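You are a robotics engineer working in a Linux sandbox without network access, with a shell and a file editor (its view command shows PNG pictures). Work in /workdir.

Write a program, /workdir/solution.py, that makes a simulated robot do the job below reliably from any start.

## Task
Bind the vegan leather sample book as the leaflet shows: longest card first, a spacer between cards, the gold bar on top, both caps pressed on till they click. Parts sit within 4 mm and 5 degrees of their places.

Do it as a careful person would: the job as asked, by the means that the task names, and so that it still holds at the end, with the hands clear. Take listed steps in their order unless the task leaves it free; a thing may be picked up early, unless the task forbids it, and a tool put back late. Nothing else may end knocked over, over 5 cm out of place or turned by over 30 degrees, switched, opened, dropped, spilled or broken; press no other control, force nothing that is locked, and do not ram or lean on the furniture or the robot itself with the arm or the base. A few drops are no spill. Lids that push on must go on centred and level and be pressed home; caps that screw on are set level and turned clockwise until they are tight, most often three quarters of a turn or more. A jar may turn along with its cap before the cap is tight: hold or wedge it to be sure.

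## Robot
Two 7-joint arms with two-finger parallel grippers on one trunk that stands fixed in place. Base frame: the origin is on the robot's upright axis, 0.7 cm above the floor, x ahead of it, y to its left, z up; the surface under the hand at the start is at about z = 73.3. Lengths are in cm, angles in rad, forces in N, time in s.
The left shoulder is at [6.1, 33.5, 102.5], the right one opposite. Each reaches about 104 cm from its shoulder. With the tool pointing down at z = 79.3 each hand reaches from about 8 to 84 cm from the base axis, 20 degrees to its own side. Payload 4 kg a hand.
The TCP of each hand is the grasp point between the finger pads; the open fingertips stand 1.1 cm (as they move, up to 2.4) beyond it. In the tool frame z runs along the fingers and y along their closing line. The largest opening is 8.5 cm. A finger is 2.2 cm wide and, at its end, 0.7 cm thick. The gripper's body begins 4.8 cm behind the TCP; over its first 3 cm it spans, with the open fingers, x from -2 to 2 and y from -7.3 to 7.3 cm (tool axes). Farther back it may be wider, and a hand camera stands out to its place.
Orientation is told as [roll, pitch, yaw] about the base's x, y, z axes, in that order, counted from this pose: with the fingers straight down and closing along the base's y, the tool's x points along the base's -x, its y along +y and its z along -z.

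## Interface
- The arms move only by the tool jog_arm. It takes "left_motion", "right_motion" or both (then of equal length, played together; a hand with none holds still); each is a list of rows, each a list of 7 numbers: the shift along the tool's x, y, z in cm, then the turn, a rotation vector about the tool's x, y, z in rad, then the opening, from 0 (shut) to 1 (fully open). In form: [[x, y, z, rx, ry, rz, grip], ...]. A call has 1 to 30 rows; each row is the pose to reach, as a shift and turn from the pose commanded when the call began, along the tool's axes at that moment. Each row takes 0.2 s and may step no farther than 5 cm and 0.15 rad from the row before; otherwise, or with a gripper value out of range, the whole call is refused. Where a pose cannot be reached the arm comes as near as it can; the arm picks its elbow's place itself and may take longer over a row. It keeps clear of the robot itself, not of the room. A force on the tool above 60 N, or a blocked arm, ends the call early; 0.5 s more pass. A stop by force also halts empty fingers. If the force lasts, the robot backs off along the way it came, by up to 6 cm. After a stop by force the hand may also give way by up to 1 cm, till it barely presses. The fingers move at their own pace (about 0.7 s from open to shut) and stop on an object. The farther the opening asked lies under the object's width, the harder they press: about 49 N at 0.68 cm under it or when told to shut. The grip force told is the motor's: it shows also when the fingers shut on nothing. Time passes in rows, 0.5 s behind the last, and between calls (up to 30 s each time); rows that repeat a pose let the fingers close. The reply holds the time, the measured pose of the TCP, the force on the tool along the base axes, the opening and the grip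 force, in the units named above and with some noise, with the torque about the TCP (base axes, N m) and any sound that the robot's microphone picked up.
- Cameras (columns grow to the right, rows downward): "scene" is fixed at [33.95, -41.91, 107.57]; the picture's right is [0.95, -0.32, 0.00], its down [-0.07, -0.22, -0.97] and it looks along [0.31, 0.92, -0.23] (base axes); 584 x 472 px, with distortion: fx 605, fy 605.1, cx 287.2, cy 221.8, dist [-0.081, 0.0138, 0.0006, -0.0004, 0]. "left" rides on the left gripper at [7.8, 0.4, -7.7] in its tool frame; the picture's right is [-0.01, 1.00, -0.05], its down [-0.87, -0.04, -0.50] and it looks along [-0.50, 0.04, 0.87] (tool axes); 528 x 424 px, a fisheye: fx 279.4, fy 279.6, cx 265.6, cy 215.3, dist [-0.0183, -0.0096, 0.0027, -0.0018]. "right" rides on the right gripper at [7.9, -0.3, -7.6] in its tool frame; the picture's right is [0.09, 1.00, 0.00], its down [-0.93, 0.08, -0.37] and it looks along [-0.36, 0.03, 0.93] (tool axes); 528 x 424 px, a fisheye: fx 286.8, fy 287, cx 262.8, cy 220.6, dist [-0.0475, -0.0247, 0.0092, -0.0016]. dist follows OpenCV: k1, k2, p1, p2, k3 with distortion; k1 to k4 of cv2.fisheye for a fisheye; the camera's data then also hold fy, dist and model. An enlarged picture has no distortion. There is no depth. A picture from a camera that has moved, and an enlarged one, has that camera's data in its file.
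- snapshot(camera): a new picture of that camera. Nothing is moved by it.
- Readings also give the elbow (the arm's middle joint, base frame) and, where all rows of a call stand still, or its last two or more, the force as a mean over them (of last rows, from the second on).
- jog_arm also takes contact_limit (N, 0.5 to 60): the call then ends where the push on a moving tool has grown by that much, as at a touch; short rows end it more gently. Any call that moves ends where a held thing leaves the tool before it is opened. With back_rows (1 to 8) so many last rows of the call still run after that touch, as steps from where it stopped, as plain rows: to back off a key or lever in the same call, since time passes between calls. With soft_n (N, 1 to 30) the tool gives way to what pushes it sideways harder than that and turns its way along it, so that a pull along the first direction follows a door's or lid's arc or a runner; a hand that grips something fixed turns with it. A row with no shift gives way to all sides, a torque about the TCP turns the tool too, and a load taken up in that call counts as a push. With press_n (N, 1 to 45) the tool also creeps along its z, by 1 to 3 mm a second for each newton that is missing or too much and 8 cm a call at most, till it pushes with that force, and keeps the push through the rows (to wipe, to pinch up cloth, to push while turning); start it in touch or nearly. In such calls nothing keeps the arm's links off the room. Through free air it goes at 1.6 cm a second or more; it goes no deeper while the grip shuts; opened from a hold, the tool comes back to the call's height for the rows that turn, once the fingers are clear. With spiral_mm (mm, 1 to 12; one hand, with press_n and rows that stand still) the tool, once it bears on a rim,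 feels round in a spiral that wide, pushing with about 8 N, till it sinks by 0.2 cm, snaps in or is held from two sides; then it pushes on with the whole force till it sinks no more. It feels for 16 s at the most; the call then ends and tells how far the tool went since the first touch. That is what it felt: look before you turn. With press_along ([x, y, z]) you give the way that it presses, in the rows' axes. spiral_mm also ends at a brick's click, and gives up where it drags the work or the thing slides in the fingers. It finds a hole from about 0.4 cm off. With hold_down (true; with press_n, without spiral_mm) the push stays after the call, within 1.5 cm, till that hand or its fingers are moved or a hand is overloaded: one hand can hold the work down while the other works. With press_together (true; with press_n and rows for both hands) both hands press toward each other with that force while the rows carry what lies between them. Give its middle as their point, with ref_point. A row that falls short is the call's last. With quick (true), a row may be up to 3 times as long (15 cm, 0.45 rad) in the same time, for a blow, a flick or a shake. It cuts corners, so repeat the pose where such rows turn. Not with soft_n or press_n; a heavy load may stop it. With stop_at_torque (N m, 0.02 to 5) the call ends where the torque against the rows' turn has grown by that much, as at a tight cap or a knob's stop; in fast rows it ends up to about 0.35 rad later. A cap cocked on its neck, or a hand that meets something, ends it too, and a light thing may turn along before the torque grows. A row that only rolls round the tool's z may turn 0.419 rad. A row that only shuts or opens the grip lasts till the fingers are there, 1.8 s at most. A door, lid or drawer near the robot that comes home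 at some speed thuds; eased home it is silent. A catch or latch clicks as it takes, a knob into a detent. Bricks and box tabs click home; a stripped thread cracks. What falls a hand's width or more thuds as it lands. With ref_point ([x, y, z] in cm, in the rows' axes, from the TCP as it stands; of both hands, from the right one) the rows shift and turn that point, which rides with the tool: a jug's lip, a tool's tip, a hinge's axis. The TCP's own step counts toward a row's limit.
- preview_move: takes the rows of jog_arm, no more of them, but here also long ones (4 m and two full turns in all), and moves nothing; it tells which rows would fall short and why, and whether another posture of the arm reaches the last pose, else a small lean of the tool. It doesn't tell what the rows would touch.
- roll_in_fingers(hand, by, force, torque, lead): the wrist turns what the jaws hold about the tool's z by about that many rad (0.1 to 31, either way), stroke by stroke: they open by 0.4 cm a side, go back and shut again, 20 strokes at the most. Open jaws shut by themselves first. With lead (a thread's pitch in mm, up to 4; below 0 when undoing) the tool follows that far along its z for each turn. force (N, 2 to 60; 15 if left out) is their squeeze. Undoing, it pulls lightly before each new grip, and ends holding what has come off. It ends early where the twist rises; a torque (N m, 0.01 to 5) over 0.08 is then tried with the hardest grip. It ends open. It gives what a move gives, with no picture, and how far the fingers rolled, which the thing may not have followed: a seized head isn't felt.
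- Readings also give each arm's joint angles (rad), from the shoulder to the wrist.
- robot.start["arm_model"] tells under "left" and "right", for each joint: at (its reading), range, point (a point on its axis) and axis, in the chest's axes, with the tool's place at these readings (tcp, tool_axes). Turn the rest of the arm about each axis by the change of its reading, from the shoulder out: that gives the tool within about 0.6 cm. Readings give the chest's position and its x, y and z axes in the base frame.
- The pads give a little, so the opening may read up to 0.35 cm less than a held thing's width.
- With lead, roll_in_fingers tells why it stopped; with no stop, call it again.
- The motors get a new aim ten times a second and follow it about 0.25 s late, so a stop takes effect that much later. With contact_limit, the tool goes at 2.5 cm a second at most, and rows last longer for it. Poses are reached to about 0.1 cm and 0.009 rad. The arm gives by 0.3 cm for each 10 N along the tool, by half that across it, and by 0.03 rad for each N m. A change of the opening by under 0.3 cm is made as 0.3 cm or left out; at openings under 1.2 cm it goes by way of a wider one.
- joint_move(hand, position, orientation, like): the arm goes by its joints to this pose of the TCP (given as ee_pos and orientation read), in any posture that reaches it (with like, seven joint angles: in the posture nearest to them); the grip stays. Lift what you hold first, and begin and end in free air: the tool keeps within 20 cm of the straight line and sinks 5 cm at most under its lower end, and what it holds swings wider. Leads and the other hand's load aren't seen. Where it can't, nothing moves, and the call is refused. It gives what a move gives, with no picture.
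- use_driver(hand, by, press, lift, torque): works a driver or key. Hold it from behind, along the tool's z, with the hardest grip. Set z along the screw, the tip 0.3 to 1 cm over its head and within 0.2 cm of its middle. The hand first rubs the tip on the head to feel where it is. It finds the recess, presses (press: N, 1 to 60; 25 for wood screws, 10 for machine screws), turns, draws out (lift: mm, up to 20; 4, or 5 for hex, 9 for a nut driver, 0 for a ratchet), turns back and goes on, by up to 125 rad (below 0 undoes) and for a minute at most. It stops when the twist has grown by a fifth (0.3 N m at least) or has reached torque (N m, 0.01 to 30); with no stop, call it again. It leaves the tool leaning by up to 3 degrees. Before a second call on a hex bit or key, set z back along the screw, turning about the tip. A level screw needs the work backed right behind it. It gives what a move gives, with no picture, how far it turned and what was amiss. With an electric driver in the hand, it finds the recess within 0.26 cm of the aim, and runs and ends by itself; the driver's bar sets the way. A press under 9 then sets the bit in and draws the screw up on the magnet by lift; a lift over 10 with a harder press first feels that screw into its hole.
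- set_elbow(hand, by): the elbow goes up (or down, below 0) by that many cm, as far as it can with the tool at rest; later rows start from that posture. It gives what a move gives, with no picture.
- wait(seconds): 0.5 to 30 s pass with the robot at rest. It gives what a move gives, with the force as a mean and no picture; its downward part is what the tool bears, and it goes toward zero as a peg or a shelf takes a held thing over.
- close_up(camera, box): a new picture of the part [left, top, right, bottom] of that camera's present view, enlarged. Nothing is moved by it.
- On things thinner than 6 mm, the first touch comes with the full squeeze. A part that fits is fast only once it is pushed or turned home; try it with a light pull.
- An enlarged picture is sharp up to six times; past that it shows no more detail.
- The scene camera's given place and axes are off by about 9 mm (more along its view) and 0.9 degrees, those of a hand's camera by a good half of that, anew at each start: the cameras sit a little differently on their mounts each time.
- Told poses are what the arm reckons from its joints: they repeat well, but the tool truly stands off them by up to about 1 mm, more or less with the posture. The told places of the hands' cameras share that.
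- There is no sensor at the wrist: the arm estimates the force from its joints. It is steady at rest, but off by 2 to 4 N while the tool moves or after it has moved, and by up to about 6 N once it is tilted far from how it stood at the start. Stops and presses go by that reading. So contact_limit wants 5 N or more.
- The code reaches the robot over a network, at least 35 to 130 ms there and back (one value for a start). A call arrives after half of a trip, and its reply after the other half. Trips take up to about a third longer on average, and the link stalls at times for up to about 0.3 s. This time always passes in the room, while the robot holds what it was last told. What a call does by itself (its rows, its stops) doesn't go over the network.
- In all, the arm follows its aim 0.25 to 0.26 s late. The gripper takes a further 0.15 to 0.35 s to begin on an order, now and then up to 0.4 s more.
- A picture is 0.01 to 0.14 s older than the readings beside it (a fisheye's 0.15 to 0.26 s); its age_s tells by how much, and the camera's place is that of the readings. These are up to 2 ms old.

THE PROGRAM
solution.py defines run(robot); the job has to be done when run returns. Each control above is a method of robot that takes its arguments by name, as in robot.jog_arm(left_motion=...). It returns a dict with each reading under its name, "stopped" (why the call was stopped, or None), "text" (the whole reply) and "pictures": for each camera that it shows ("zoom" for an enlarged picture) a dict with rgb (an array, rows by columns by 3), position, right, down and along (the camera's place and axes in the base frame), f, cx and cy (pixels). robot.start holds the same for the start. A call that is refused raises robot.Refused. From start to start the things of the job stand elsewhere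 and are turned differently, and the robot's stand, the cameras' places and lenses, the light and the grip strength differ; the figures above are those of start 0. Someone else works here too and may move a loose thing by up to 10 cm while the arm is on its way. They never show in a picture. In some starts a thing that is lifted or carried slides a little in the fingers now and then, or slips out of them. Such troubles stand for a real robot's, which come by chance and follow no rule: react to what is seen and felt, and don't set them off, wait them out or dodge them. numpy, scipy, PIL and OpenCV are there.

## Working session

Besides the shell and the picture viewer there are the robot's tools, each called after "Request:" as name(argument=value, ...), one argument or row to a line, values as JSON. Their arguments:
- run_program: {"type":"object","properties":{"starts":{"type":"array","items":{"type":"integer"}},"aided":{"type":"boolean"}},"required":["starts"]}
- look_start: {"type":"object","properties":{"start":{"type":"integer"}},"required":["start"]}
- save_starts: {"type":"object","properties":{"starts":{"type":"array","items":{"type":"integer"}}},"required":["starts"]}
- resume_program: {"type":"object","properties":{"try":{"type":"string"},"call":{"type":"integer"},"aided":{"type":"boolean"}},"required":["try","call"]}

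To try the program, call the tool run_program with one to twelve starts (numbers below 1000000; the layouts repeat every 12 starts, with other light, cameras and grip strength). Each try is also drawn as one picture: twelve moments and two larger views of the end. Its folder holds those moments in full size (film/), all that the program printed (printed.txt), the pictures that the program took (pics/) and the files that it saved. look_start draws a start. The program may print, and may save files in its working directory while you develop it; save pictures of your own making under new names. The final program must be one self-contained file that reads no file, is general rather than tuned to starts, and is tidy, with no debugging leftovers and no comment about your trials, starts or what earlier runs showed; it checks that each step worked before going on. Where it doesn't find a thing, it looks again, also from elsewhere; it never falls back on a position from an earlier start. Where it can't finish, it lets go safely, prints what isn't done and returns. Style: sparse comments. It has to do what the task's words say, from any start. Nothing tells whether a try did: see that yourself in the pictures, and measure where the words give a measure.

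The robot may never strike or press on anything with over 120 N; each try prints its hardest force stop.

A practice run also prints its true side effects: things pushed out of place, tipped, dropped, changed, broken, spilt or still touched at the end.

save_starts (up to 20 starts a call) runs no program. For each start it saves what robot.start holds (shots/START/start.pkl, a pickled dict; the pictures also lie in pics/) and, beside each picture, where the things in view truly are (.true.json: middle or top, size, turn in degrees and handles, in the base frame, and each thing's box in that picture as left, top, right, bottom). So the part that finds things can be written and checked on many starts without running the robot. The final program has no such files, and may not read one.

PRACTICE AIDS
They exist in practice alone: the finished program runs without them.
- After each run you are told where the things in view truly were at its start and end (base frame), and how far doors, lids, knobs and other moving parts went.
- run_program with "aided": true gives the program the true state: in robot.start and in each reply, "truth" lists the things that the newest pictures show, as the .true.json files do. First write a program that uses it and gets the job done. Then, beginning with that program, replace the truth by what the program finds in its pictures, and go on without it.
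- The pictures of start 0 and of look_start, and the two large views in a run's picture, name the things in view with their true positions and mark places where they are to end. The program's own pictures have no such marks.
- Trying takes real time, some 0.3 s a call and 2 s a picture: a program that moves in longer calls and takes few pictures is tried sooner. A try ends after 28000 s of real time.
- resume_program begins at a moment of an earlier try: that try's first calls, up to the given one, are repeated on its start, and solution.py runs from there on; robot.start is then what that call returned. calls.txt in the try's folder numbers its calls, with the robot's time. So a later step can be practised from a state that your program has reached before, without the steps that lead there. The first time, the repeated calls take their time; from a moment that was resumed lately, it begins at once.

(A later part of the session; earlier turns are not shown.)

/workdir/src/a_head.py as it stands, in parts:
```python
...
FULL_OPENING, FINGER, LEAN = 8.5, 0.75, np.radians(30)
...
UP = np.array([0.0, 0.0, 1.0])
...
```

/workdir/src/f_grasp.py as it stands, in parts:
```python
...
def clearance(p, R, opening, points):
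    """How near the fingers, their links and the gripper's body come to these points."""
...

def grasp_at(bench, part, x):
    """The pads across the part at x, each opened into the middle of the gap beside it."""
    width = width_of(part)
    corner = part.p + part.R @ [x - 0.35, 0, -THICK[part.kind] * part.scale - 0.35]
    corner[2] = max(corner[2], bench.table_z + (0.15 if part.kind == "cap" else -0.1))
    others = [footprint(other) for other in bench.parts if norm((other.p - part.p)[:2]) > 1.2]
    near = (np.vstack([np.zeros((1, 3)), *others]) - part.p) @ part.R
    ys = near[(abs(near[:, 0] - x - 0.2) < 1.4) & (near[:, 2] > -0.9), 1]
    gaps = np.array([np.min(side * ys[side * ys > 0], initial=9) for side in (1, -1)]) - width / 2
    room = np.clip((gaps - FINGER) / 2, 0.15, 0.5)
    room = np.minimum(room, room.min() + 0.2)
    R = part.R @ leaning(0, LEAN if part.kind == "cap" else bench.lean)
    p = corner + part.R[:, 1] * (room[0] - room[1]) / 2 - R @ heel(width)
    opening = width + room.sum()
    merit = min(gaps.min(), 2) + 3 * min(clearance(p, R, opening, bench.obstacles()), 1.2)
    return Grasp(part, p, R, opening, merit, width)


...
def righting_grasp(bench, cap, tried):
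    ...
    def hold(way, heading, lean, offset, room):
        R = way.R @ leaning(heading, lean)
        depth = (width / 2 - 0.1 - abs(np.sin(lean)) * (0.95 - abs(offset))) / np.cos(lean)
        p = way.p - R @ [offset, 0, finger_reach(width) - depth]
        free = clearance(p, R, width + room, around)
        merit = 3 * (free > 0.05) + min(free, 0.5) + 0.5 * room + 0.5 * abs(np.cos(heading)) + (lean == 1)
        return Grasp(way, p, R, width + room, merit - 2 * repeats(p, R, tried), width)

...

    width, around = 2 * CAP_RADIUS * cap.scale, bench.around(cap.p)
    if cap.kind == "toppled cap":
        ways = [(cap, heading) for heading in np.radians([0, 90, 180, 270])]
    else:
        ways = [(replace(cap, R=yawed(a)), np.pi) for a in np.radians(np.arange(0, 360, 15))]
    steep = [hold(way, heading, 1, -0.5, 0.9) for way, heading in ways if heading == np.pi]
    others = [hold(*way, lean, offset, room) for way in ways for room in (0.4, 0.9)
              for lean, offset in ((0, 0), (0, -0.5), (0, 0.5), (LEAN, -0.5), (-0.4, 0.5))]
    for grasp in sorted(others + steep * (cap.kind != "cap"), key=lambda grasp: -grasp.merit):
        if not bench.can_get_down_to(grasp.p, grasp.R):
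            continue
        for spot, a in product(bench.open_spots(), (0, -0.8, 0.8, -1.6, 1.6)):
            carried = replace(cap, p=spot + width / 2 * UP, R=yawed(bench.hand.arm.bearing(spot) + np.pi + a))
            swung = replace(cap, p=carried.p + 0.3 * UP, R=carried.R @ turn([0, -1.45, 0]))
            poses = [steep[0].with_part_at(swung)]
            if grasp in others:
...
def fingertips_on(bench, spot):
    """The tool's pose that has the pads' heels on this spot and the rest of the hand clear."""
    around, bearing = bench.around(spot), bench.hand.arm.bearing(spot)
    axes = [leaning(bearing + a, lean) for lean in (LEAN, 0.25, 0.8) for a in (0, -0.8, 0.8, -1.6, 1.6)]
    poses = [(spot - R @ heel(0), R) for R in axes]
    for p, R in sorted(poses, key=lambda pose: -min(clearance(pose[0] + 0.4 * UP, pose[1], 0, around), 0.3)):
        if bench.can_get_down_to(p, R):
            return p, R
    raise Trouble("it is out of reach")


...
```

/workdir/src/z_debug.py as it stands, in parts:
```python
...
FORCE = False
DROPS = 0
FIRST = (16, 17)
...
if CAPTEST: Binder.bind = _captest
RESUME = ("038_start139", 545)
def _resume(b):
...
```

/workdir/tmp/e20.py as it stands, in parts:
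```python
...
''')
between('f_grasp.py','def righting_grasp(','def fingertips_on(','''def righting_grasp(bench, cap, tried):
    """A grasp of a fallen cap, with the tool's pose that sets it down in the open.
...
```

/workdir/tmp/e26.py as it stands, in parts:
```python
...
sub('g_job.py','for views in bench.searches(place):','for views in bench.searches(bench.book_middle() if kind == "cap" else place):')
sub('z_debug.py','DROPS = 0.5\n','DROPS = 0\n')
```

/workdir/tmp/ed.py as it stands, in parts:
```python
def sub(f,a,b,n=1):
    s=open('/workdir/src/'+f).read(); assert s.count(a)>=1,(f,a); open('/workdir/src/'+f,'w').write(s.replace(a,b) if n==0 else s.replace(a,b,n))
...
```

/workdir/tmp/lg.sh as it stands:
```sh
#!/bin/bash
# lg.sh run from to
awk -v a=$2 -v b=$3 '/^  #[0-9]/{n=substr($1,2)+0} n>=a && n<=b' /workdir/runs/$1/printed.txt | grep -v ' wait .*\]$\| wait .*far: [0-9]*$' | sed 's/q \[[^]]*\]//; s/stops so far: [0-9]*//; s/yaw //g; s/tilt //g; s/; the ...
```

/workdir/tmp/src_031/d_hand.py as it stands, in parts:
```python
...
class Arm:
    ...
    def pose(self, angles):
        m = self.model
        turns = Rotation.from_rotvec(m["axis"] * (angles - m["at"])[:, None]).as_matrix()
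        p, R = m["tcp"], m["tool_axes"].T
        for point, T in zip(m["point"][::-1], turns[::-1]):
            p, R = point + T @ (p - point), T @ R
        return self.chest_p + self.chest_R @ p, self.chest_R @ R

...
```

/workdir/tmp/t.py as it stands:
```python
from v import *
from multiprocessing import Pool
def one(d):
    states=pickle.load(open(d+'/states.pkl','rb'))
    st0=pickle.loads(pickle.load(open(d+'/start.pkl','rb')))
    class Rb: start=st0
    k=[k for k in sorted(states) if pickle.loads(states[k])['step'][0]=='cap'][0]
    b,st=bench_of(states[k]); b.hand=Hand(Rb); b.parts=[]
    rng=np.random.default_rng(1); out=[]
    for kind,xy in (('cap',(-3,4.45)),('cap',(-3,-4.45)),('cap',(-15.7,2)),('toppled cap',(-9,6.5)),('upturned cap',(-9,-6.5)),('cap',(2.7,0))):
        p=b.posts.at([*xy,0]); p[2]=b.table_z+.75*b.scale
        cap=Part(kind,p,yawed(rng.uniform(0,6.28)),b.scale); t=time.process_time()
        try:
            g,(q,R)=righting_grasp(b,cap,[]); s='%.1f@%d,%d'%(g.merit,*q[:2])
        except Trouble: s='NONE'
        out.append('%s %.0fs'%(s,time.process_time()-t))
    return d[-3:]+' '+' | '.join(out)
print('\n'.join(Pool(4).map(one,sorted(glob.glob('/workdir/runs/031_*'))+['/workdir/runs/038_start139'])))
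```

```bash
cd /workdir && python3 tmp/ev.py 039 1200; tmp/lg.sh 039_start139 570 800 130 | grep -v 'pic \|^stock\|^tips\|joint_move\|^lean\|^draw\|^barrel\|^dome\|^guesses\|^foot' | head -120
```

```text
139 786 |cap8 550:cannot 560:CAP 564:cannot 574:CAP 575:NUDGE [-1.414 -1.414  0.   ] 0.950 579:there is no room for the fingers 590:CAP 591:r0.9 596:met 608:CAP 609:NUDGE [-1.414 -1.414  0.   ] 0.950 613:there is no room for the fingers 624:CAP 625:r0.9 631:met 643:CAP 644:NUDGE [-1.414 -1.414  0.   ] 0.950 648:there is no room for the fingers 659:CAP 660:r0.9 665:met 677:CAP 678:NUDGE [-1.414 -1.414  0.   ] 0.950 684:there is no room for the fingers 695:CAP 719:notfound 729:CAP 735:cannot 747:CAP 748:r4.4 DONE
STRAY <cap [64.78 41.74 74.57] 9.2 -0.0 0.0 s0.968 q0.90>
NUDGE [-1.414 -1.414 0. ] 0.950
 #577 jog_arm [64.48, 41.68, 84.62] F [0.1, 0.3, -2.2] w 0.0 40.9 
 #578 jog_arm [64.53, 41.69, 81.47] F [-3.2, 0.3, -0.3] w 0.0 41.6 stopped in row 9 : the force on the tool changed by as much as 
 #579 jog_arm [64.54, 41.67, 84.61] F [-1.6, 0.4, -2.0] w 0.0 40.8 
TROUBLE there is no room for the fingers beside it
 #580 jog_arm [64.53, 41.67, 84.61] F [-1.6, 0.4, -1.9] w 0.61 0.1 
 #581 jog_arm [64.53, 41.66, 84.61] F [-1.6, 0.4, -1.9] w 6.52 0.0 
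STRAY <cap [64.8 41.76 74.57] -1.7 -0.0 0.0 s0.968 q0.91>
rescue 0.950 2.352 [ 0. 0. -0.] [0. 0. 1.822]
 #595 jog_arm [64.78, 41.81, 84.63] F [-1.3, 0.2, -2.7] w 2.32 0.1 
 #596 jog_arm [64.83, 41.8, 82.0] F [-0.9, 0.4, 0.3] w 2.32 0.1 stopped in row 8 : the force on the tool changed by as much as was
TROUBLE the fingers met something
 #597 jog_arm [64.84, 41.8, 82.02] F [-0.8, 0.1, 0.3] w 2.93 0.0 
 #598 jog_arm [64.88, 41.75, 84.67] F [-1.5, -0.4, -0.7] w 2.93 0.0 
 #599 jog_arm [64.83, 41.77, 84.62] F [-1.9, -0.1, 0.5] w 6.52 0.1 
STRAY <cap [64.82 41.72 74.57] -7.1 -0.0 0.0 s0.968 q0.91>
NUDGE [-1.414 -1.414 0. ] 0.950
 #611 jog_arm [64.55, 41.67, 84.6] F [-2.8, -0.2, -0.7] w 0.0 33.3 
 #612 jog_arm [64.55, 41.71, 81.33] F [-1.0, 0.6, -0.2] w 0.0 33.1 stopped in row 9 : the force on the tool changed by as much as 
 #613 jog_arm [64.62, 41.7, 84.65] F [-1.9, 0.4, -1.8] w 0.0 32.5 
TROUBLE there is no room for the fingers beside it
 #614 jog_arm [64.52, 41.67, 84.62] F [-1.5, -0.5, -1.7] w 0.61 0.1 
 #615 jog_arm [64.52, 41.67, 84.62] F [-1.5, -0.5, -1.8] w 6.48 0.0 
STRAY <cap [64.81 41.78 74.57] -0.0 0.0 0.0 s0.968 q0.91>
rescue 0.950 2.352 [ 0. 0. -0.] [0. 0. 1.822]
 #629 jog_arm [64.76, 41.75, 84.61] F [-3.0, 1.7, -0.8] w 2.36 0.1 
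 #630 jog_arm [64.85, 41.73, 78.1] F [-3.9, -1.5, 2.8] w 2.36 0.1 
 #631 jog_arm [64.86, 41.73, 78.1] F [-2.8, -0.9, 1.5] w 2.36 0.1 stopped in row 4 : the force on the tool changed by as much as w
TROUBLE the fingers met something
 #632 jog_arm [64.77, 41.76, 78.06] F [-1.5, -1.0, 1.2] w 2.96 0.1 
 #633 jog_arm [64.8, 41.78, 84.52] F [-0.5, 0.6, -1.7] w 2.96 0.1 
 #634 jog_arm [64.8, 41.77, 84.56] F [-0.1, 0.5, -1.9] w 6.55 0.1 
STRAY <cap [64.8 41.74 74.57] -4.5 -0.0 0.0 s0.968 q0.92>
NUDGE [-1.414 -1.414 0. ] 0.950
 #646 jog_arm [64.51, 41.71, 84.62] F [-1.2, 1.1, -0.1] w 0.0 45.7 
 #647 jog_arm [64.57, 41.72, 81.35] F [-0.6, 1.1, 1.5] w 0.0 45.2 stopped in row 10 : the force on the tool changed by as much as 
 #648 jog_arm [64.56, 41.73, 84.66] F [-1.8, -0.3, -2.8] w 0.0 45.6 
TROUBLE there is no room for the fingers beside it
 #649 jog_arm [64.57, 41.73, 84.67] F [-1.8, -0.3, -2.8] w 0.61 0.1 
 #650 jog_arm [64.57, 41.73, 84.67] F [-1.8, -0.3, -2.8] w 6.52 0.1 
STRAY <cap [64.81 41.76 74.57] -1.7 -0.0 0.0 s0.968 q0.91>
rescue 0.950 2.352 [ 0. 0. -0.] [0. 0. 1.822]
 #664 jog_arm [64.81, 41.78, 84.62] F [-1.3, 0.3, 0.5] w 2.39 0.1 
 #665 jog_arm [64.88, 41.74, 82.16] F [-0.2, -0.2, 0.8] w 2.39 0.1 stopped in row 8 : the force on the tool changed by as much as 
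TROUBLE the fingers met something
 #666 jog_arm [64.78, 41.79, 82.13] F [0.6, 0.7, 0.5] w 3.0 0.2 
 #667 jog_arm [64.7, 41.78, 84.61] F [-0.4, 0.7, -1.1] w 3.0 0.0 
 #668 jog_arm [64.71, 41.77, 84.51] F [-0.5, 0.3, -0.1] w 6.48 0.1 
STRAY <cap [64.79 41.76 74.57] -8.0 0.0 0.0 s0.968 q0.92>
NUDGE [-1.414 -1.414 0. ] 0.950
 #680 jog_arm [64.56, 41.71, 84.59] F [-1.6, 1.1, -2.2] w 0.0 45.1 
 #681 jog_arm [64.54, 41.73, 78.94] F [-1.4, 0.4, -0.2] w 0.0 45.5 
 #682 jog_arm [64.59, 41.74, 77.85] F [-2.4, 0.1, 1.3] w 0.0 53.7 stopped in row 8 : the force on the tool changed by as much as w
 #683 jog_arm [62.96, 40.25, 77.85] F [1.1, 2.9, 1.9] w 0.0 53.9 
 #684 jog_arm [62.91, 40.21, 84.59] F [-0.4, 0.4, -1.7] w 0.0 45.0 
TROUBLE there is no room for the fingers beside it
 #685 jog_arm [62.93, 40.2, 84.59] F [-0.4, 0.3, -1.5] w 0.61 0.1 
 #686 jog_arm [62.93, 40.2, 84.59] F [-0.4, 0.4, -1.5] w 6.52 0.1 
STRAY <cap [63.12 40.23 74.57] 9.9 -0.0 -0.0 s0.968 q0.92>
seen <cap [63.09 40.23 75.01] -21.1 0.0 0.0 s0.968 q0.93>
 #700 jog_arm [62.51, 40.03, 78.82] F [-2.6, 1.0, 0.1] w 2.39 0.1 
close <cap [63.11 40.21 75.01] 21.7 0.0 -0.0 s0.967 q1.00>
grasp 5.600 2.452
 #703 jog_arm [62.58, 40.01, 78.46] F [-0.6, 1.2, 0.0] w 2.39 0.0 
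 #704 jog_arm [62.56, 39.95, 76.68] F [-0.1, 1.5, 0.5] w 2.39 0.0 
 #705 jog_arm [62.56, 39.95, 76.68] F [-0.1, 1.6, 0.5] w 1.44 63.8 
 #706 jog_arm [62.57, 39.89, 84.61] F [-1.3, 1.1, -0.1] w 1.44 64.0 
posts now <posts [70.44 39.86 81.01] -70.6 0.0 0.0 s0.968 q1.00>
held <cap [62.58 38.82 82.91] 5.5 -0.2 0.1 s0.968 q1.00> <cap [62.59 38.87 82.91] 2.8 -0.2 0.1 s0.966 q0.97>
 #710 jog_arm [68.3, 39.21, 84.13] F [-1.3, 0.0, -0.5] w 1.44 63.2 
 #711 jog_arm [68.3, 39.24, 83.3] F [-0.7, 1.3, -0.5] w 1.44 64.0 
 #712 jog_arm [68.32, 39.21, 83.2] F [-0.5, 1.1, 0.2] w 1.44 63.5 stopped in row 5 : the force on the tool changed by as much as w
 #713 jog_arm [68.28, 39.21, 83.09] F [-0.4, 1.1, -0.1] w 1.44 63.2 heard: snap
clicked True
 #715 jog_arm [68.28, 39.21, 83.1] F [-0.3, 1.4, -0.8] w 2.07 0.1 
 #716 jog_arm [68.26, 39.19, 84.63] F [-1.3, 0.1, -2.9] w 2.07 0.1 
 #717 jog_arm [68.2, 39.19, 85.51] F [0.8, 1.0, -2.1] w 2.07 0.1 
===== cap 8
 #719 jog_arm [68.21, 39.18, 85.52] F [0.8, 1.1, -2.1] w 6.52 0.0 
TROUBLE it was not found
 #720 jog_arm [68.21, 39.18, 85.52] F [0.9, 1.0, -2.2] w 7.45 0.1 
STRAY <cap [62.45 53.3 74.97] -6.0 -0.0 -0.0 s0.968 q0.91>
seen <cap [62.43 53.29 75.01] 0.6 0.0 0.0 s0.968 q0.90>
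TROUBLE it cannot be taken as it lies
 #736 jog_arm [62.09, 53.78, 85.51] F [0.2, 0.2, -2.8] w 8.36 0.0 
STRAY <cap [62.45 53.32 74.97] -2.5 -0.0 -0.0 s0.968 q0.90>
rescue 4.450 2.352 [ 0. 0. -0.] [0.5 0. 1.822]
 #751 jog_arm [62.2, 53.72, 85.49] F [-1.9, 0.4, -0.1] w 2.39 0.1 
 #752 jog_arm [62.19, 53.73, 78.23] F [-1.7, 0.6, 1.0] w 2.39 0.0 
 #753 jog_arm [62.18, 53.76, 76.75] F [-2.3, 0.8, 0.4] w 2.39 0.0 
 #754 jog_arm [62.19, 53.76, 76.75] F [-2.3, 0.9, 0.6] w 1.41 63.3 
 #755 jog_arm [62.2, 53.75, 85.53] F [0.5, 1.2, -2.0] w 1.41 64.0 
 #757 jog_arm [44.21, 45.68, 76.74] F [-2.9, 0.5, 0.7] w 1.41 63.6 stopped in row 19 : the force on the tool changed by as much as
 #758 jog_arm [44.21, 45.68, 76.74] F [-2.7, 0.6, 0.1] w 1.99 0.1 
 #759 jog_arm [44.12, 45.66, 85.5] F [-0.7, 1.0, -2.6] w 1.99 0.1 
 #760 jog_arm [44.14, 45.66, 85.51] F [-0.7, 0.9, -2.7] w 6.48 0.1 
seen <cap [44.67 45.48 75.01] 0.5 -0.0 0.0 s0.968 q0.92>
 #767 jog_arm [44.07, 45.61, 78.86] F [-0.7, 0.5, -0.3] w 2.49 0.0 
close <cap [44.69 45.45 75.01] -11.8 0.0 -0.0 s0.966 q1.00>
grasp 5.600 2.452
 #770 jog_arm [44.07, 45.63, 78.42] F [-0.5, 0.9, 0.5] w 2.49 0.1 
 #771 jog_arm [44.09, 45.59, 76.68] F [-0.9, 2.0, -1.7] w 2.49 0.0 
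 #772 jog_arm [44.08, 45.6, 76.69] F [-0.8, 2.1, -1.4] w 1.44 63.1 
 #773 jog_arm [44.02, 45.61, 85.48] F [-1.1, 0.9, -2.0] w 1.44 64.3 
posts now <posts [70.46 39.87 81.01] -70.6 0.0 -0.0 s0.968 q1.00>
held <cap [66.38 39.86 83.81] 5.6 -0.1 0.2 s0.968 q1.00> <cap [66.38 39.89 83.81] 3.4 -0.1 0.2 s0.967 q1.00>
 #778 jog_arm [71.42, 40.3, 84.13] F [-2.0, 0.7, -0.6] w 1.44 63.5 
 #779 jog_arm [71.4, 40.31, 83.37] F [-1.0, 1.1, 0.5] w 1.44 63.6 
 #780 jog_arm [71.42, 40.34, 83.29] F [-0.6, 1.3, 1.1] w 1.44 64.0 stopped in row 5 : the force on the tool changed by as much as 
 #781 jog_arm [71.39, 40.31, 83.2] F [-0.2, 0.7, 0.5] w 1.44 64.0 heard: snap
clicked True
 #783 jog_arm [71.39, 40.31, 83.2] F [-0.4, 0.6, 0.0] w 1.99 0.1 
 #784 jog_arm [71.37, 40.31, 85.54] F [-0.8, -0.6, -1.4] w 1.99 0.0 
The book is bound and both caps have clicked.
 #786 jog_arm [51.48, 38.27, 97.6] F [-1.3, 1.3, 0.7] w 1.99 0.0 
cpu 38.990390249
 
```

```bash
cd /workdir/tmp && cat > e.py <<'EOF'
from ed import *
sub('f_grasp.py','''def grasp_at(bench''','''def clearance_from_above(p, R, opening, points):
    return min(clearance(p + lift * UP, R, opening, points) for lift in (0, 2, 4))


def grasp_at(bench''')
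sub('f_grasp.py','free = clearance(p, R, width + room, around)','free = clearance_from_above(p, R, width + room, around)')
sub('f_grasp.py','((0, 0), (0, -0.5), (0, 0.5), (LEAN, -0.5), (-0.4, 0.5))','((0, 0), (0, -0.5), (0, 0.5), (0.15, 0.65), (-0.15, -0.65), (LEAN, -0.5), (-0.4, 0.5))')
sub('f_grasp.py','''    for p, R in sorted(poses, key=lambda pose: -min(clearance(pose[0] + 0.4 * UP, pose[1], 0, around), 0.3)):
''','''    poses.sort(key=lambda pose: -min(clearance_from_above(pose[0] + 0.4 * UP, pose[1], 0, around), 0.3))
    for p, R in poses:
''')
EOF
python3 e.py; time python3 t.py; cd ..; ./build.sh
```

```text
125 0.9@48,44 3s | 0.9@48,44 3s | 0.9@47,45 3s | 4.2@47,45 2s | 5.2@67,49 2s | 0.9@47,45 3s
126 4.3@43,43 2s | 0.9@44,42 2s | 4.0@45,42 2s | 4.4@45,42 1s | 5.3@66,49 1s | 0.9@45,42 2s
127 0.9@63,49 2s | 4.3@63,49 2s | 0.9@63,49 2s | 0.9@64,48 1s | 5.5@64,49 1s | 0.9@63,49 2s
128 0.9@64,42 2s | 4.1@64,43 2s | 4.1@64,42 2s | 0.9@64,43 1s | 5.5@64,41 1s | 4.2@64,43 2s
129 4.2@56,44 2s | 4.2@55,46 2s | 4.3@55,46 2s | 4.1@55,45 1s | 5.5@56,44 1s | 1.0@55,44 2s
130 0.9@58,45 2s | 4.2@58,46 2s | 1.0@58,46 2s | 4.2@58,45 1s | 5.5@56,63 1s | 0.9@58,46 2s
131 0.9@41,39 3s | 4.1@42,39 2s | 4.2@41,40 2s | 4.1@42,39 1s | 5.5@65,38 1s | 0.9@42,39 2s
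132 0.9@50,39 2s | 0.9@50,39 2s | 4.3@50,39 2s | 4.2@50,39 1s | 5.5@69,27 1s | 0.9@50,39 2s
133 0.9@64,37 2s | 0.9@64,37 2s | 4.2@64,37 2s | 4.3@64,37 1s | 5.5@65,36 1s | 0.9@64,37 2s
134 0.9@61,41 2s | 4.2@61,41 1s | 0.9@61,42 1s | 0.9@61,42 0s | 4.5@61,42 1s | 0.9@61,41 2s
135 4.3@53,62 2s | 4.3@52,61 2s | 4.0@53,62 2s | 4.3@53,62 1s | 5.5@61,60 1s | 0.9@53,62 2s
136 0.9@69,45 2s | 0.9@69,45 2s | 4.4@69,46 2s | 1.0@69,45 2s | 5.5@69,41 1s | 0.9@69,45 2s
139 0.9@44,39 2s | 4.2@45,39 2s | 4.3@43,40 2s | 0.9@44,39 1s | 1.9@45,40 2s | 4.3@45,39 2s
real	1m8.303s
user	2m12.892s
sys	0m0.199s
```

Request:
resume_program(
  try="038_start139",
  call=545,
)

```text
start 139: the program ran to its end; ended at 1008 s after 162 calls; force stops 0; side effects: none; picture: runs/040_start139/film.png
truly, at the start (base frame, cm): sample book base middle [76.4, 45.9, 77.4], turned -165.0 degrees; cork sample card middle [68.5, 75.3, 75.7], turned -81.0 degrees; spacer strip middle [49.4, 53.2, 75.5], turned -155.0 degrees; vinyl sample card middle [65.5, 31.1, 75.7], turned -85.0 degrees; spacer strip middle [50.4, 47.7, 75.5], turned -168.0 degrees; pineapple sample card middle [66.9, 22.0, 75.7], turned -85.0 degrees; spacer strip middle [51.2, 43.6, 75.5], turned 19.0 degrees; grape sample card middle [71.9, 66.6, 75.7], turned -81.0 degrees; spacer strip middle [52.6, 38.6, 75.5], turned -11.0 degrees; cactus sample card middle [49.2, 29.7, 75.7], turned -85.0 degrees; spacer strip middle [57.0, 55.0, 75.5], turned 178.0 degrees; mushroom sample card middle [53.7, 73.0, 75.7], turned -81.0 degrees; spacer strip middle [57.8, 50.1, 75.5], turned -176.0 degrees; algae sample card middle [51.3, 20.7, 75.7], turned -85.0 degrees; spacer strip middle [58.8, 45.0, 75.5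], turned 13.0 degrees; apple sample card middle [56.4, 64.2, 75.7], turned -81.0 degrees
truly, at the end (base frame, cm): sample book base middle [67.9, 45.8, 77.4], turned -162.0 degrees; cork sample card middle [67.9, 45.9, 75.8], turned -162.0 degrees; spacer strip middle [69.8, 39.8, 77.0], turned -162.0 degrees; vinyl sample card middle [68.1, 45.3, 76.3], turned -162.0 degrees; spacer strip middle [69.9, 39.8, 76.4], turned -162.0 degrees; pineapple sample card middle [68.3, 44.7, 76.8], turned -162.0 degrees; spacer strip middle [69.8, 39.8, 75.9], turned 18.0 degrees; grape sample card middle [68.5, 44.1, 77.3], turned -162.0 degrees; spacer strip middle [69.8, 39.8, 77.5], turned 18.0 degrees; cactus sample card middle [68.6, 43.5, 77.9], turned -162.0 degrees; spacer strip middle [69.8, 39.8, 78.0], turned -162.0 degrees; mushroom sample card middle [68.8, 42.9, 78.4], turned -162.0 degrees; spacer strip middle [69.8, 39.8, 79.1], turned -162.0 degrees; algae sample card middle [69.0, 42.3, 78.9], turned -162.0 degrees; spacer strip middle [69.8, 39.8, 78.6], turned 18.0 degrees; apple sample card middle [69.2, 41.7, 79.5], turned -161.0 degrees
```

```bash
cd /workdir && r=$(ls runs | tail -1); echo $r; python3 tmp/ev.py ${r:0:3} 1200; grep '^rescue\|^STRAY' runs/$r/printed.txt
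```

```text
040_start139
139 707 |cap8 550:cannot 560:CAP 564:cannot 574:CAP 575:r4.1 614:notfound 654:CAP 658:cannot 668:CAP 669:r4.4 DONE
STRAY <cap [64.81 41.73 74.57] yaw -8.3 tilt -0.0 0.0 s0.968 q0.90>
STRAY <cap [64.78 41.8  74.57] yaw -7.7 tilt 0.0 0.0 s0.968 q0.91>
rescue 4.157 2.352 [-0.    -8.594 -0.   ] [-0.921  0.     1.742]
STRAY <cap [62.43 53.31 74.97] yaw -1.3 tilt -0.0 -0.0 s0.968 q0.90>
STRAY <cap [62.42 53.29 74.97] yaw -4.6 tilt 0.0 -0.0 s0.968 q0.90>
rescue 4.439 2.352 [ 0.    -8.594 -0.   ] [-0.921 -0.     1.742]
```

```bash
cd /workdir/tmp && cat > e.py <<'EOF'
from ed import *
sub('f_grasp.py','''    return min(clearance(p + lift * UP, R, opening, points) for lift in (0, 2, 4))''','''    """The same for the way down, all but its last bit."""
    return min(clearance(p + lift * UP, R, opening, points) for lift in (0.4, 2.2, 4))''')
sub('f_grasp.py','''        free = clearance_from_above(p, R, width + room, around)
        merit = 3 * (free > 0.05) + min(free, 0.5) + 0.5 * room + 0.5 * abs(np.cos(heading)) + (lean == 1)
''','''        free, deep = clearance_from_above(p, R, width + room, around), clearance(p, R, width + room, around) > 0.05
        merit = ((free > 0.05) * (1.8 + 1.2 * deep) + min(free, 0.5) + 0.5 * room
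                 + 0.5 * abs(np.cos(heading)) + (lean == 1))
''')
sub('f_grasp.py','''    poses.sort(key=lambda pose: -min(clearance_from_above(pose[0] + 0.4 * UP, pose[1], 0, around), 0.3))
    for p, R in poses:
''','''    for p, R in sorted(poses, key=lambda pose: -min(clearance_from_above(*pose, 0, around), 0.3)):
''')
sub('z_debug.py','RESUME = ("038_start139", 545)','RESUME = None')
EOF
python3 e.py; time python3 t.py; cd ..; tmp/lg.sh 038_start212 270 290 150 | grep -v 'pic '
```

```text
125 0.9@48,44 4s | 0.9@48,44 4s | 2.9@47,45 3s | 4.1@47,45 2s | 5.5@67,49 2s | 0.9@47,45 4s
126 4.2@43,43 2s | 2.8@43,43 2s | 4.1@45,42 2s | 4.4@45,42 1s | 5.5@66,49 2s | 0.9@45,42 3s
127 0.9@63,49 2s | 4.2@63,49 2s | 0.9@63,49 3s | 0.9@64,48 1s | 5.5@64,49 2s | 0.9@63,49 3s
128 0.9@64,42 2s | 4.1@64,43 2s | 4.1@64,42 2s | 0.9@64,43 2s | 5.5@64,41 2s | 4.1@64,43 2s
129 4.2@56,44 2s | 4.2@55,46 2s | 4.2@56,44 2s | 4.1@55,45 1s | 5.5@56,44 2s | 1.0@55,44 2s
130 0.9@58,45 2s | 4.2@58,46 2s | 3.0@58,46 2s | 4.1@58,45 1s | 5.5@56,63 2s | 0.9@58,46 3s
131 0.9@41,39 3s | 4.1@42,39 3s | 4.2@42,39 3s | 4.1@42,39 1s | 5.5@65,38 2s | 0.9@42,39 3s
132 0.9@50,39 3s | 0.9@50,39 3s | 4.2@50,39 2s | 4.3@50,39 1s | 5.5@69,27 2s | 0.9@50,39 2s
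133 0.9@64,37 2s | 0.9@64,37 2s | 4.1@64,37 2s | 4.2@64,37 1s | 5.5@65,36 2s | 0.9@64,37 3s
134 0.9@61,41 2s | 4.1@61,41 2s | 2.9@61,43 2s | 2.8@61,42 1s | 4.5@61,42 2s | 0.9@61,41 2s
135 4.2@53,62 2s | 4.2@52,61 2s | 4.2@53,62 2s | 4.3@53,62 1s | 5.5@61,60 2s | 0.9@53,62 2s
136 0.9@69,45 3s | 0.9@69,45 3s | 4.3@69,46 2s | 3.1@69,45 2s | 5.5@69,41 2s | 0.9@69,45 3s
139 0.9@44,39 2s | 4.2@45,39 2s | 4.2@43,40 2s | 2.4@44,39 1s | 3.8@45,40 2s | 4.2@45,39 2s
 #270 joint_move [69.29, 51.28, 85.79] F [-0.8, 0.2, -0.9] w 5.32 3.2 
tips <posts [69.89 43.73 82.18] -85.2 0.0 0.0 s0.963 q0.95>
posts now <posts [69.89 43.75 82.18] -85.2 0.0 0.0 s0.963 q0.98>
held <card3 [69.66 46.76 84.08] -85.0 -0.1 -0.1 s0.963 q0.98> <card3 [69.68 46.74 84.33] -85.0 0.0 -0.3 s0.963 q0.98>
 #273 jog_arm [69.52, 48.3, 84.16] F [-1.5, -1.1, -1.0] w 5.32 3.2 
held <card3 [69.91 43.77 82.69] -85.0 0.0 -0.3 s0.963 q0.98> <card3 [69.89 43.79 82.72] -85.0 -0.1 -0.3 s0.963 q1.00>
 #276 jog_arm [69.52, 48.33, 83.0] F [-1.2, -0.1, 0.0] w 5.32 2.3 
held <card3 [69.91 43.77 81.58] -85.0 0.0 -0.3 s0.963 q0.98> <card3 [69.87 43.8 82.02] -85.0 1.1 -6.2 s0.963 q0.97>
AGAIN entry -0.018
 #279 jog_arm [69.51, 48.38, 85.84] F [0.4, -0.5, -0.6] w 5.32 3.5 
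 #280 joint_move [69.27, 51.38, 85.84] F [0.1, -1.0, 0.0] w 5.32 3.2 
tips <posts [69.86 43.77 82.18] -85.2 0.0 0.0 s0.963 q0.95>
posts now <posts [69.86 43.77 82.18] -85.2 0.0 0.0 s0.963 q0.94>
held <card3 [69.65 46.78 84.37] -85.0 0.0 -0.3 s0.963 q0.98> <card3 [69.62 46.79 84.37] -84.9 0.1 0.2 s0.963 q0.99>
 #283 jog_arm [69.52, 48.31, 84.16] F [-1.8, 0.7, -0.3] w 5.32 2.7 
held <card3 [69.87 43.76 82.65] -84.9 0.1 0.2 s0.963 q0.99> <card3 [69.88 43.79 82.66] -85.0 -0.0 0.3 s0.963 q0.97>
 #286 jog_arm [69.53, 48.32, 82.95] F [-0.7, -0.6, -0.1] w 5.32 2.8 
held <card3 [69.9 43.77 81.55] -84.9 0.1 0.2 s0.963 q0.99> <card3 [69.87 43.81 81.55] -85.1 -0.2 -0.1 s0.963 q0.95>
tips <posts [69.83 43.77 82.18] -85.2 0.0 0.0 s0.963 q0.92>
 #289 jog_arm [69.54, 48.33, 80.7] F [-2.0, 1.4, -0.5] w 5.32 3.6 
 #290 jog_arm [69.54, 48.33, 80.69] F [-2.1, 1.0, -0.6] w 6.19 0.0 
real	1m25.888s
user	2m46.915s
sys	0m0.165s
```

```bash
cd /workdir && sed -i 's/^DROPS = 0/DROPS = 1/' src/z_debug.py && ./build.sh && grep -n '^FORCE\|^DROPS\|^CAPTEST\|^RESUME\|^FIRST' solution.py
```

```text
1729:FORCE = False
1730:DROPS = 1
1731:FIRST = (16, 17)
1755:CAPTEST = 0
1778:RESUME = None
```

Request:
run_program(
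  starts=[149,150,151,152,155,156],
)

```text
start 149: the program ran to its end; ended at 1161 s after 765 calls; force stops 0; side effects: none; picture: runs/041_start149/film.png
truly, at the start (base frame, cm): sample book base middle [75.2, 43.6, 77.5], turned -86.0 degrees; cork sample card middle [71.0, 72.6, 75.6], turned -86.0 degrees; spacer strip middle [53.3, 52.5, 75.4], turned 177.0 degrees; vinyl sample card middle [74.3, 30.0, 75.6], turned -94.0 degrees; spacer strip middle [53.9, 47.6, 75.4], turned -17.0 degrees; pineapple sample card middle [74.3, 21.2, 75.6], turned -94.0 degrees; spacer strip middle [54.3, 43.1, 75.4], turned 179.0 degrees; grape sample card middle [73.7, 64.1, 75.6], turned -86.0 degrees; spacer strip middle [54.9, 38.4, 75.4], turned -175.0 degrees; cactus sample card middle [57.9, 31.2, 75.7], turned -94.0 degrees; spacer strip middle [60.9, 53.2, 75.4], turned -159.0 degrees; mushroom sample card middle [56.0, 71.6, 75.6], turned -86.0 degrees; spacer strip middle [61.0, 48.8, 75.4], turned 1.0 degrees; algae sample card middle [58.6, 22.4, 75.6], turned -94.0 degrees; spacer strip middle [61.8, 43.8, 75.4], turned -177.0 degrees; apple sample card middle [57.9, 63.0, 75.6], turned -86.0 degrees
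truly, at the end (base frame, cm): sample book base middle [75.3, 43.6, 77.5], turned -86.0 degrees; cork sample card middle [75.2, 43.5, 75.7], turned -85.0 degrees; spacer strip middle [82.2, 44.1, 77.6], turned 94.0 degrees; vinyl sample card middle [75.8, 43.6, 76.3], turned -86.0 degrees; spacer strip middle [82.2, 44.1, 75.9], turned 94.0 degrees; pineapple sample card middle [76.6, 43.7, 76.9], turned -86.0 degrees; spacer strip middle [82.2, 44.1, 78.2], turned -86.0 degrees; grape sample card middle [77.3, 43.7, 77.4], turned -86.0 degrees; spacer strip middle [82.1, 44.1, 78.8], turned -86.0 degrees; cactus sample card middle [77.9, 43.7, 78.0], turned -86.0 degrees; spacer strip middle [82.2, 44.1, 77.0], turned -86.0 degrees; mushroom sample card middle [78.6, 43.8, 78.6], turned -86.0 degrees; spacer strip middle [82.2, 44.1, 76.4], turned -86.0 degrees; algae sample card middle [79.3, 43.9, 79.2], turned -86.0 degrees; spacer strip middle [82.2, 44.1, 79.3], turned 94.0 degrees; apple sample card middle [80.0, 43.9, 79.8], turned -86.0 degrees

start 150: the program ran to its end; ended at 1156 s after 741 calls; force stops 0; side effects: none; picture: runs/041_start150/film.png
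truly, at the start (base frame, cm): sample book base middle [74.8, 40.9, 77.4], turned -75.0 degrees; cork sample card middle [70.9, 65.2, 75.6], turned -93.0 degrees; spacer strip middle [53.0, 50.8, 75.6], turned -5.0 degrees; vinyl sample card middle [70.4, 24.3, 75.6], turned -100.0 degrees; spacer strip middle [52.4, 46.3, 75.6], turned 177.0 degrees; pineapple sample card middle [69.5, 15.0, 75.6], turned -100.0 degrees; spacer strip middle [52.0, 41.4, 75.6], turned -173.0 degrees; grape sample card middle [72.4, 55.8, 75.6], turned -93.0 degrees; spacer strip middle [52.0, 36.6, 75.6], turned -20.0 degrees; cactus sample card middle [55.7, 26.8, 75.6], turned -100.0 degrees; spacer strip middle [59.7, 50.2, 75.6], turned 174.0 degrees; mushroom sample card middle [57.3, 65.9, 75.6], turned -93.0 degrees; spacer strip middle [59.2, 45.5, 75.6], turned 168.0 degrees; algae sample card middle [55.4, 17.4, 75.6], turned -100.0 degrees; spacer strip middle [58.9, 40.3, 75.6], turned -2.0 degrees; apple sample card middle [58.1, 56.5, 75.6], turned -93.0 degrees
truly, at the end (base frame, cm): sample book base middle [75.1, 40.9, 77.4], turned -74.0 degrees; cork sample card middle [74.9, 40.9, 75.8], turned -74.0 degrees; spacer strip middle [81.1, 42.6, 77.0], turned -74.0 degrees; vinyl sample card middle [75.6, 41.1, 76.3], turned -74.0 degrees; spacer strip middle [81.1, 42.6, 78.5], turned 106.0 degrees; pineapple sample card middle [76.1, 41.2, 76.8], turned -74.0 degrees; spacer strip middle [81.0, 42.6, 76.4], turned 106.0 degrees; grape sample card middle [76.8, 41.4, 77.3], turned -74.0 degrees; spacer strip middle [81.0, 42.5, 79.1], turned -74.0 degrees; cactus sample card middle [77.4, 41.5, 77.8], turned -74.0 degrees; spacer strip middle [81.1, 42.6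, 77.5], turned 106.0 degrees; mushroom sample card middle [78.0, 41.7, 78.4], turned -74.0 degrees; spacer strip middle [81.0, 42.5, 78.0], turned 106.0 degrees; algae sample card middle [78.6, 41.9, 78.9], turned -74.0 degrees; spacer strip middle [81.0, 42.6, 75.9], turned -74.0 degrees; apple sample card middle [79.2, 42.0, 79.4], turned -74.0 degrees

start 151: the program ran to its end; ended at 922 s after 624 calls; force stops 0; side effects: none; picture: runs/041_start151/film.png
truly, at the start (base frame, cm): sample book base middle [76.4, 45.9, 77.4], turned -165.0 degrees; cork sample card middle [68.5, 75.3, 75.7], turned -81.0 degrees; spacer strip middle [49.4, 53.2, 75.5], turned -155.0 degrees; vinyl sample card middle [65.5, 31.1, 75.7], turned -85.0 degrees; spacer strip middle [50.5, 47.7, 75.5], turned -168.0 degrees; pineapple sample card middle [66.9, 22.0, 75.7], turned -85.0 degrees; spacer strip middle [51.2, 43.6, 75.5], turned 19.0 degrees; grape sample card middle [71.9, 66.6, 75.7], turned -81.0 degrees; spacer strip middle [52.6, 38.6, 75.5], turned -11.0 degrees; cactus sample card middle [49.2, 29.7, 75.7], turned -85.0 degrees; spacer strip middle [57.0, 55.0, 75.5], turned 178.0 degrees; mushroom sample card middle [53.7, 73.0, 75.7], turned -81.0 degrees; spacer strip middle [57.8, 50.0, 75.5], turned -176.0 degrees; algae sample card middle [51.3, 20.7, 75.7], turned -85.0 degrees; spacer strip middle [58.8, 45.0, 75.5], turned 13.0 degrees; apple sample card middle [56.4, 64.2, 75.7], turned -81.0 degrees
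truly, at the end (base frame, cm): sample book base middle [76.3, 45.8, 77.4], turned -166.0 degrees; cork sample card middle [76.3, 46.0, 75.8], turned -166.0 degrees; spacer strip middle [77.8, 39.8, 78.0], turned -166.0 degrees; vinyl sample card middle [76.4, 45.4, 76.3], turned -166.0 degrees; spacer strip middle [77.8, 39.7, 76.4], turned -166.0 degrees; pineapple sample card middle [76.5, 44.7, 76.8], turned -166.0 degrees; spacer strip middle [77.7, 39.7, 77.0], turned 14.0 degrees; grape sample card middle [76.7, 44.1, 77.3], turned -166.0 degrees; spacer strip middle [77.8, 39.7, 79.1], turned 13.0 degrees; cactus sample card middle [76.8, 43.5, 77.9], turned -166.0 degrees; spacer strip middle [77.8, 39.8, 78.6], turned -166.0 degrees; mushroom sample card middle [77.0, 42.8, 78.4], turned -166.0 degrees; spacer strip middle [77.7, 39.8, 77.5], turned -166.0 degrees; algae sample card middle [77.2, 42.3, 78.9], turned -166.0 degrees; spacer strip middle [77.8, 39.8, 75.9], turned 14.0 degrees; apple sample card middle [77.3, 41.7, 79.5], turned -166.0 degrees

start 152: the program ran to its end; ended at 1020 s after 679 calls; force stops 0; side effects: none; picture: runs/041_start152/film.png
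truly, at the start (base frame, cm): sample book base middle [71.4, 50.2, 78.6], turned -175.0 degrees; cork sample card middle [67.0, 73.2, 76.9], turned -93.0 degrees; spacer strip middle [45.3, 54.8, 76.8], turned 24.0 degrees; vinyl sample card middle [69.1, 35.5, 76.9], turned -80.0 degrees; spacer strip middle [47.3, 50.3, 76.8], turned 14.0 degrees; pineapple sample card middle [71.3, 27.1, 76.9], turned -80.0 degrees; spacer strip middle [49.1, 44.6, 76.8], turned 20.0 degrees; grape sample card middle [68.5, 64.5, 76.9], turned -93.0 degrees; spacer strip middle [50.9, 39.7, 76.8], turned 18.0 degrees; cactus sample card middle [53.9, 32.8, 76.9], turned -80.0 degrees; spacer strip middle [51.6, 57.6, 76.8], turned -163.0 degrees; mushroom sample card middle [52.8, 73.9, 76.9], turned -93.0 degrees; spacer strip middle [53.7, 52.6, 76.8], turned 41.0 degrees; algae sample card middle [56.6, 24.5, 76.9], turned -80.0 degrees; spacer strip middle [55.7, 47.2, 76.8], turned -137.0 degrees; apple sample card middle [53.7, 65.2, 76.9], turned -93.0 degrees
truly, at the end (base frame, cm): sample book base middle [71.3, 50.3, 78.6], turned -176.0 degrees; cork sample card middle [71.3, 50.4, 77.0], turned -176.0 degrees; spacer strip middle [71.8, 44.1, 79.7], turned 4.0 degrees; vinyl sample card middle [71.4, 49.7, 77.5], turned -176.0 degrees; spacer strip middle [71.8, 44.0, 79.2], turned 4.0 degrees; pineapple sample card middle [71.4, 49.1, 78.0], turned -176.0 degrees; spacer strip middle [71.7, 44.0, 77.6], turned 5.0 degrees; grape sample card middle [71.5, 48.5, 78.5], turned -176.0 degrees; spacer strip middle [71.8, 44.0, 78.2], turned 4.0 degrees; cactus sample card middle [71.5, 47.9, 79.0], turned -175.0 degrees; spacer strip middle [71.7, 44.1, 80.3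], turned -176.0 degrees; mushroom sample card middle [71.5, 47.2, 79.6], turned -176.0 degrees; spacer strip middle [71.8, 44.0, 78.7], turned 4.0 degrees; algae sample card middle [71.5, 46.7, 80.1], turned -175.0 degrees; spacer strip middle [71.8, 44.0, 77.1], turned -176.0 degrees; apple sample card middle [71.6, 46.0, 80.6], turned -176.0 degrees

start 155: the program ran to its end; ended at 1021 s after 706 calls; force stops 0; side effects: none; picture: runs/041_start155/film.png
truly, at the start (base frame, cm): sample book base middle [70.0, 46.5, 78.0], turned -101.0 degrees; cork sample card middle [64.7, 73.6, 76.6], turned -96.0 degrees; spacer strip middle [45.8, 53.8, 76.3], turned 11.0 degrees; vinyl sample card middle [68.6, 31.7, 76.6], turned -87.0 degrees; spacer strip middle [46.9, 49.1, 76.3], turned 14.0 degrees; pineapple sample card middle [69.6, 22.3, 76.6], turned -87.0 degrees; spacer strip middle [48.1, 43.6, 76.3], turned -157.0 degrees; grape sample card middle [65.5, 64.0, 76.6], turned -96.0 degrees; spacer strip middle [48.3, 38.3, 76.3], turned 20.0 degrees; cactus sample card middle [53.9, 31.0, 76.6], turned -87.0 degrees; spacer strip middle [53.1, 54.9, 76.3], turned -10.0 degrees; mushroom sample card middle [51.3, 75.1, 76.6], turned -96.0 degrees; spacer strip middle [53.8, 50.1, 76.3], turned 32.0 degrees; algae sample card middle [55.5, 21.7, 76.6], turned -87.0 degrees; spacer strip middle [55.6, 44.9, 76.3], turned 35.0 degrees; apple sample card middle [51.5, 65.6, 76.6], turned -96.0 degrees
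truly, at the end (base frame, cm): sample book base middle [69.8, 47.0, 78.0], turned -99.0 degrees; cork sample card middle [69.7, 47.0, 76.4], turned -99.0 degrees; spacer strip middle [75.8, 46.1, 79.1], turned 81.0 degrees; vinyl sample card middle [70.3, 46.9, 76.9], turned -99.0 degrees; spacer strip middle [75.7, 46.1, 78.6], turned 81.0 degrees; pineapple sample card middle [70.9, 46.8, 77.5], turned -99.0 degrees; spacer strip middle [75.7, 46.1, 77.6], turned -99.0 degrees; grape sample card middle [71.4, 46.7, 78.0], turned -99.0 degrees; spacer strip middle [75.7, 46.1, 78.1], turned 81.0 degrees; cactus sample card middle [72.1, 46.6, 78.5], turned -99.0 degrees; spacer strip middle [75.8, 46.1, 79.7], turned -99.0 degrees; mushroom sample card middle [72.6, 46.5, 79.0], turned -98.0 degrees; spacer strip middle [75.7, 46.1, 77.1], turned 81.0 degrees; algae sample card middle [73.3, 46.4, 79.5], turned -99.0 degrees; spacer strip middle [75.7, 46.0, 76.6], turned 81.0 degrees; apple sample card middle [73.9, 46.4, 80.0], turned -99.0 degrees

start 156: the program ran to its end; ended at 983 s after 661 calls; force stops 0; side effects: none; picture: runs/041_start156/film.png
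truly, at the start (base frame, cm): sample book base middle [80.7, 35.2, 76.9], turned -86.0 degrees; cork sample card middle [74.2, 61.5, 75.3], turned -111.0 degrees; spacer strip middle [60.4, 45.5, 75.2], turned -23.0 degrees; vinyl sample card middle [71.4, 20.1, 75.3], turned -107.0 degrees; spacer strip middle [58.8, 41.4, 75.2], turned -16.0 degrees; pineapple sample card middle [69.3, 11.1, 75.3], turned -107.0 degrees; spacer strip middle [57.0, 37.3, 75.2], turned -11.0 degrees; grape sample card middle [72.7, 52.2, 75.3], turned -111.0 degrees; spacer strip middle [55.4, 32.4, 75.2], turned 174.0 degrees; cactus sample card middle [57.1, 24.5, 75.3], turned -107.0 degrees; spacer strip middle [67.2, 42.8, 75.2], turned -12.0 degrees; mushroom sample card middle [61.4, 66.4, 75.3], turned -111.0 degrees; spacer strip middle [65.0, 38.4, 75.2], turned 164.0 degrees; algae sample card middle [55.6, 15.3, 75.3], turned -107.0 degrees; spacer strip middle [63.4, 33.9, 75.2], turned 147.0 degrees; apple sample card middle [59.2, 57.4, 75.3], turned -111.0 degrees
truly, at the end (base frame, cm): sample book base middle [80.8, 35.2, 76.9], turned -86.0 degrees; cork sample card middle [80.7, 35.3, 75.3], turned -86.0 degrees; spacer strip middle [87.2, 35.7, 76.0], turned -86.0 degrees; vinyl sample card middle [81.3, 35.3, 75.8], turned -86.0 degrees; spacer strip middle [87.1, 35.6, 78.1], turned -86.0 degrees; pineapple sample card middle [82.0, 35.3, 76.4], turned -86.0 degrees; spacer strip middle [87.2, 35.6, 76.5], turned -86.0 degrees; grape sample card middle [82.6, 35.3, 76.9], turned -86.0 degrees; spacer strip middle [87.1, 35.6, 78.7], turned 94.0 degrees; cactus sample card middle [83.2, 35.4, 77.4], turned -86.0 degrees; spacer strip middle [87.2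, 35.7, 75.4], turned 94.0 degrees; mushroom sample card middle [83.8, 35.4, 78.0], turned -86.0 degrees; spacer strip middle [87.1, 35.6, 77.6], turned 94.0 degrees; algae sample card middle [84.5, 35.4, 78.5], turned -86.0 degrees; spacer strip middle [87.1, 35.7, 77.1], turned 94.0 degrees; apple sample card middle [85.2, 35.5, 79.1], turned -86.0 degrees
```

```bash
cd /workdir && r=$(ls runs | tail -1); echo $r; python3 tmp/ev.py ${r:0:3} 900
```

```text
041_start156
149 765 |cap8 501:notstay 515:CAP 530:DROP0.1 541:CAP 542:r4.3 571:#571 joint_move REFUSED it found no way th 573:#573 joint_move REFUSED it found no way th 575:#575 joint_move REFUSED it found no way th 593:notfound 603:TOP 604:r3.7 629:notstay 716:TOP 717:r5.4 724:#724 joint_move REFUSED it found no way th DONE
150 741 |cap8 505:DROP0.1 515:CAP 544:clicked False 557:notfound 567:UPT 568:r5.2 574:missed 587:UPT 588:r4.4 606:NT 606:notfound 616:UPT 617:r5.4 641:NT 641:notfound 651:TOP 652:r4.4 672:notstay 684:TOP 685:r5.4 728:clicked False DONE
151 624 |cap8 506:DROP0.2 516:UPT 517:r5.4 542:notstay 554:TOP 555:r5.3 DONE
152 679 |bar7 473:STOP force on th 475:AGAIN entry 1.196 483:STOP force on th 485:AGAIN entry 1.142 |cap8 513:DROP0.5 523:CAP 547:notfound 557:TOP 558:NUDGE [-2.  0.  0.] 1.950 564:there is no room for the fingers 576:TOP 577:r3.7 598:notstay 639:TOP 640:r5.4 DONE
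155 706 |card4 282:AGAIN entry 0.071 |cap8 505:DROP0.8 518:UPT 519:r5.4 544:notstay 559:TOP 560:r4.4 580:NT 610:notfound 656:TOP 657:r5.4 689:AGAIN cap False DONE
156 661 |cap8 529:DROP0.9 539:CAP 564:clicked False 577:notfound 590:CAP 594:NT 594:notfound 607:CAP 608:r3.0 648:clicked False DONE
```

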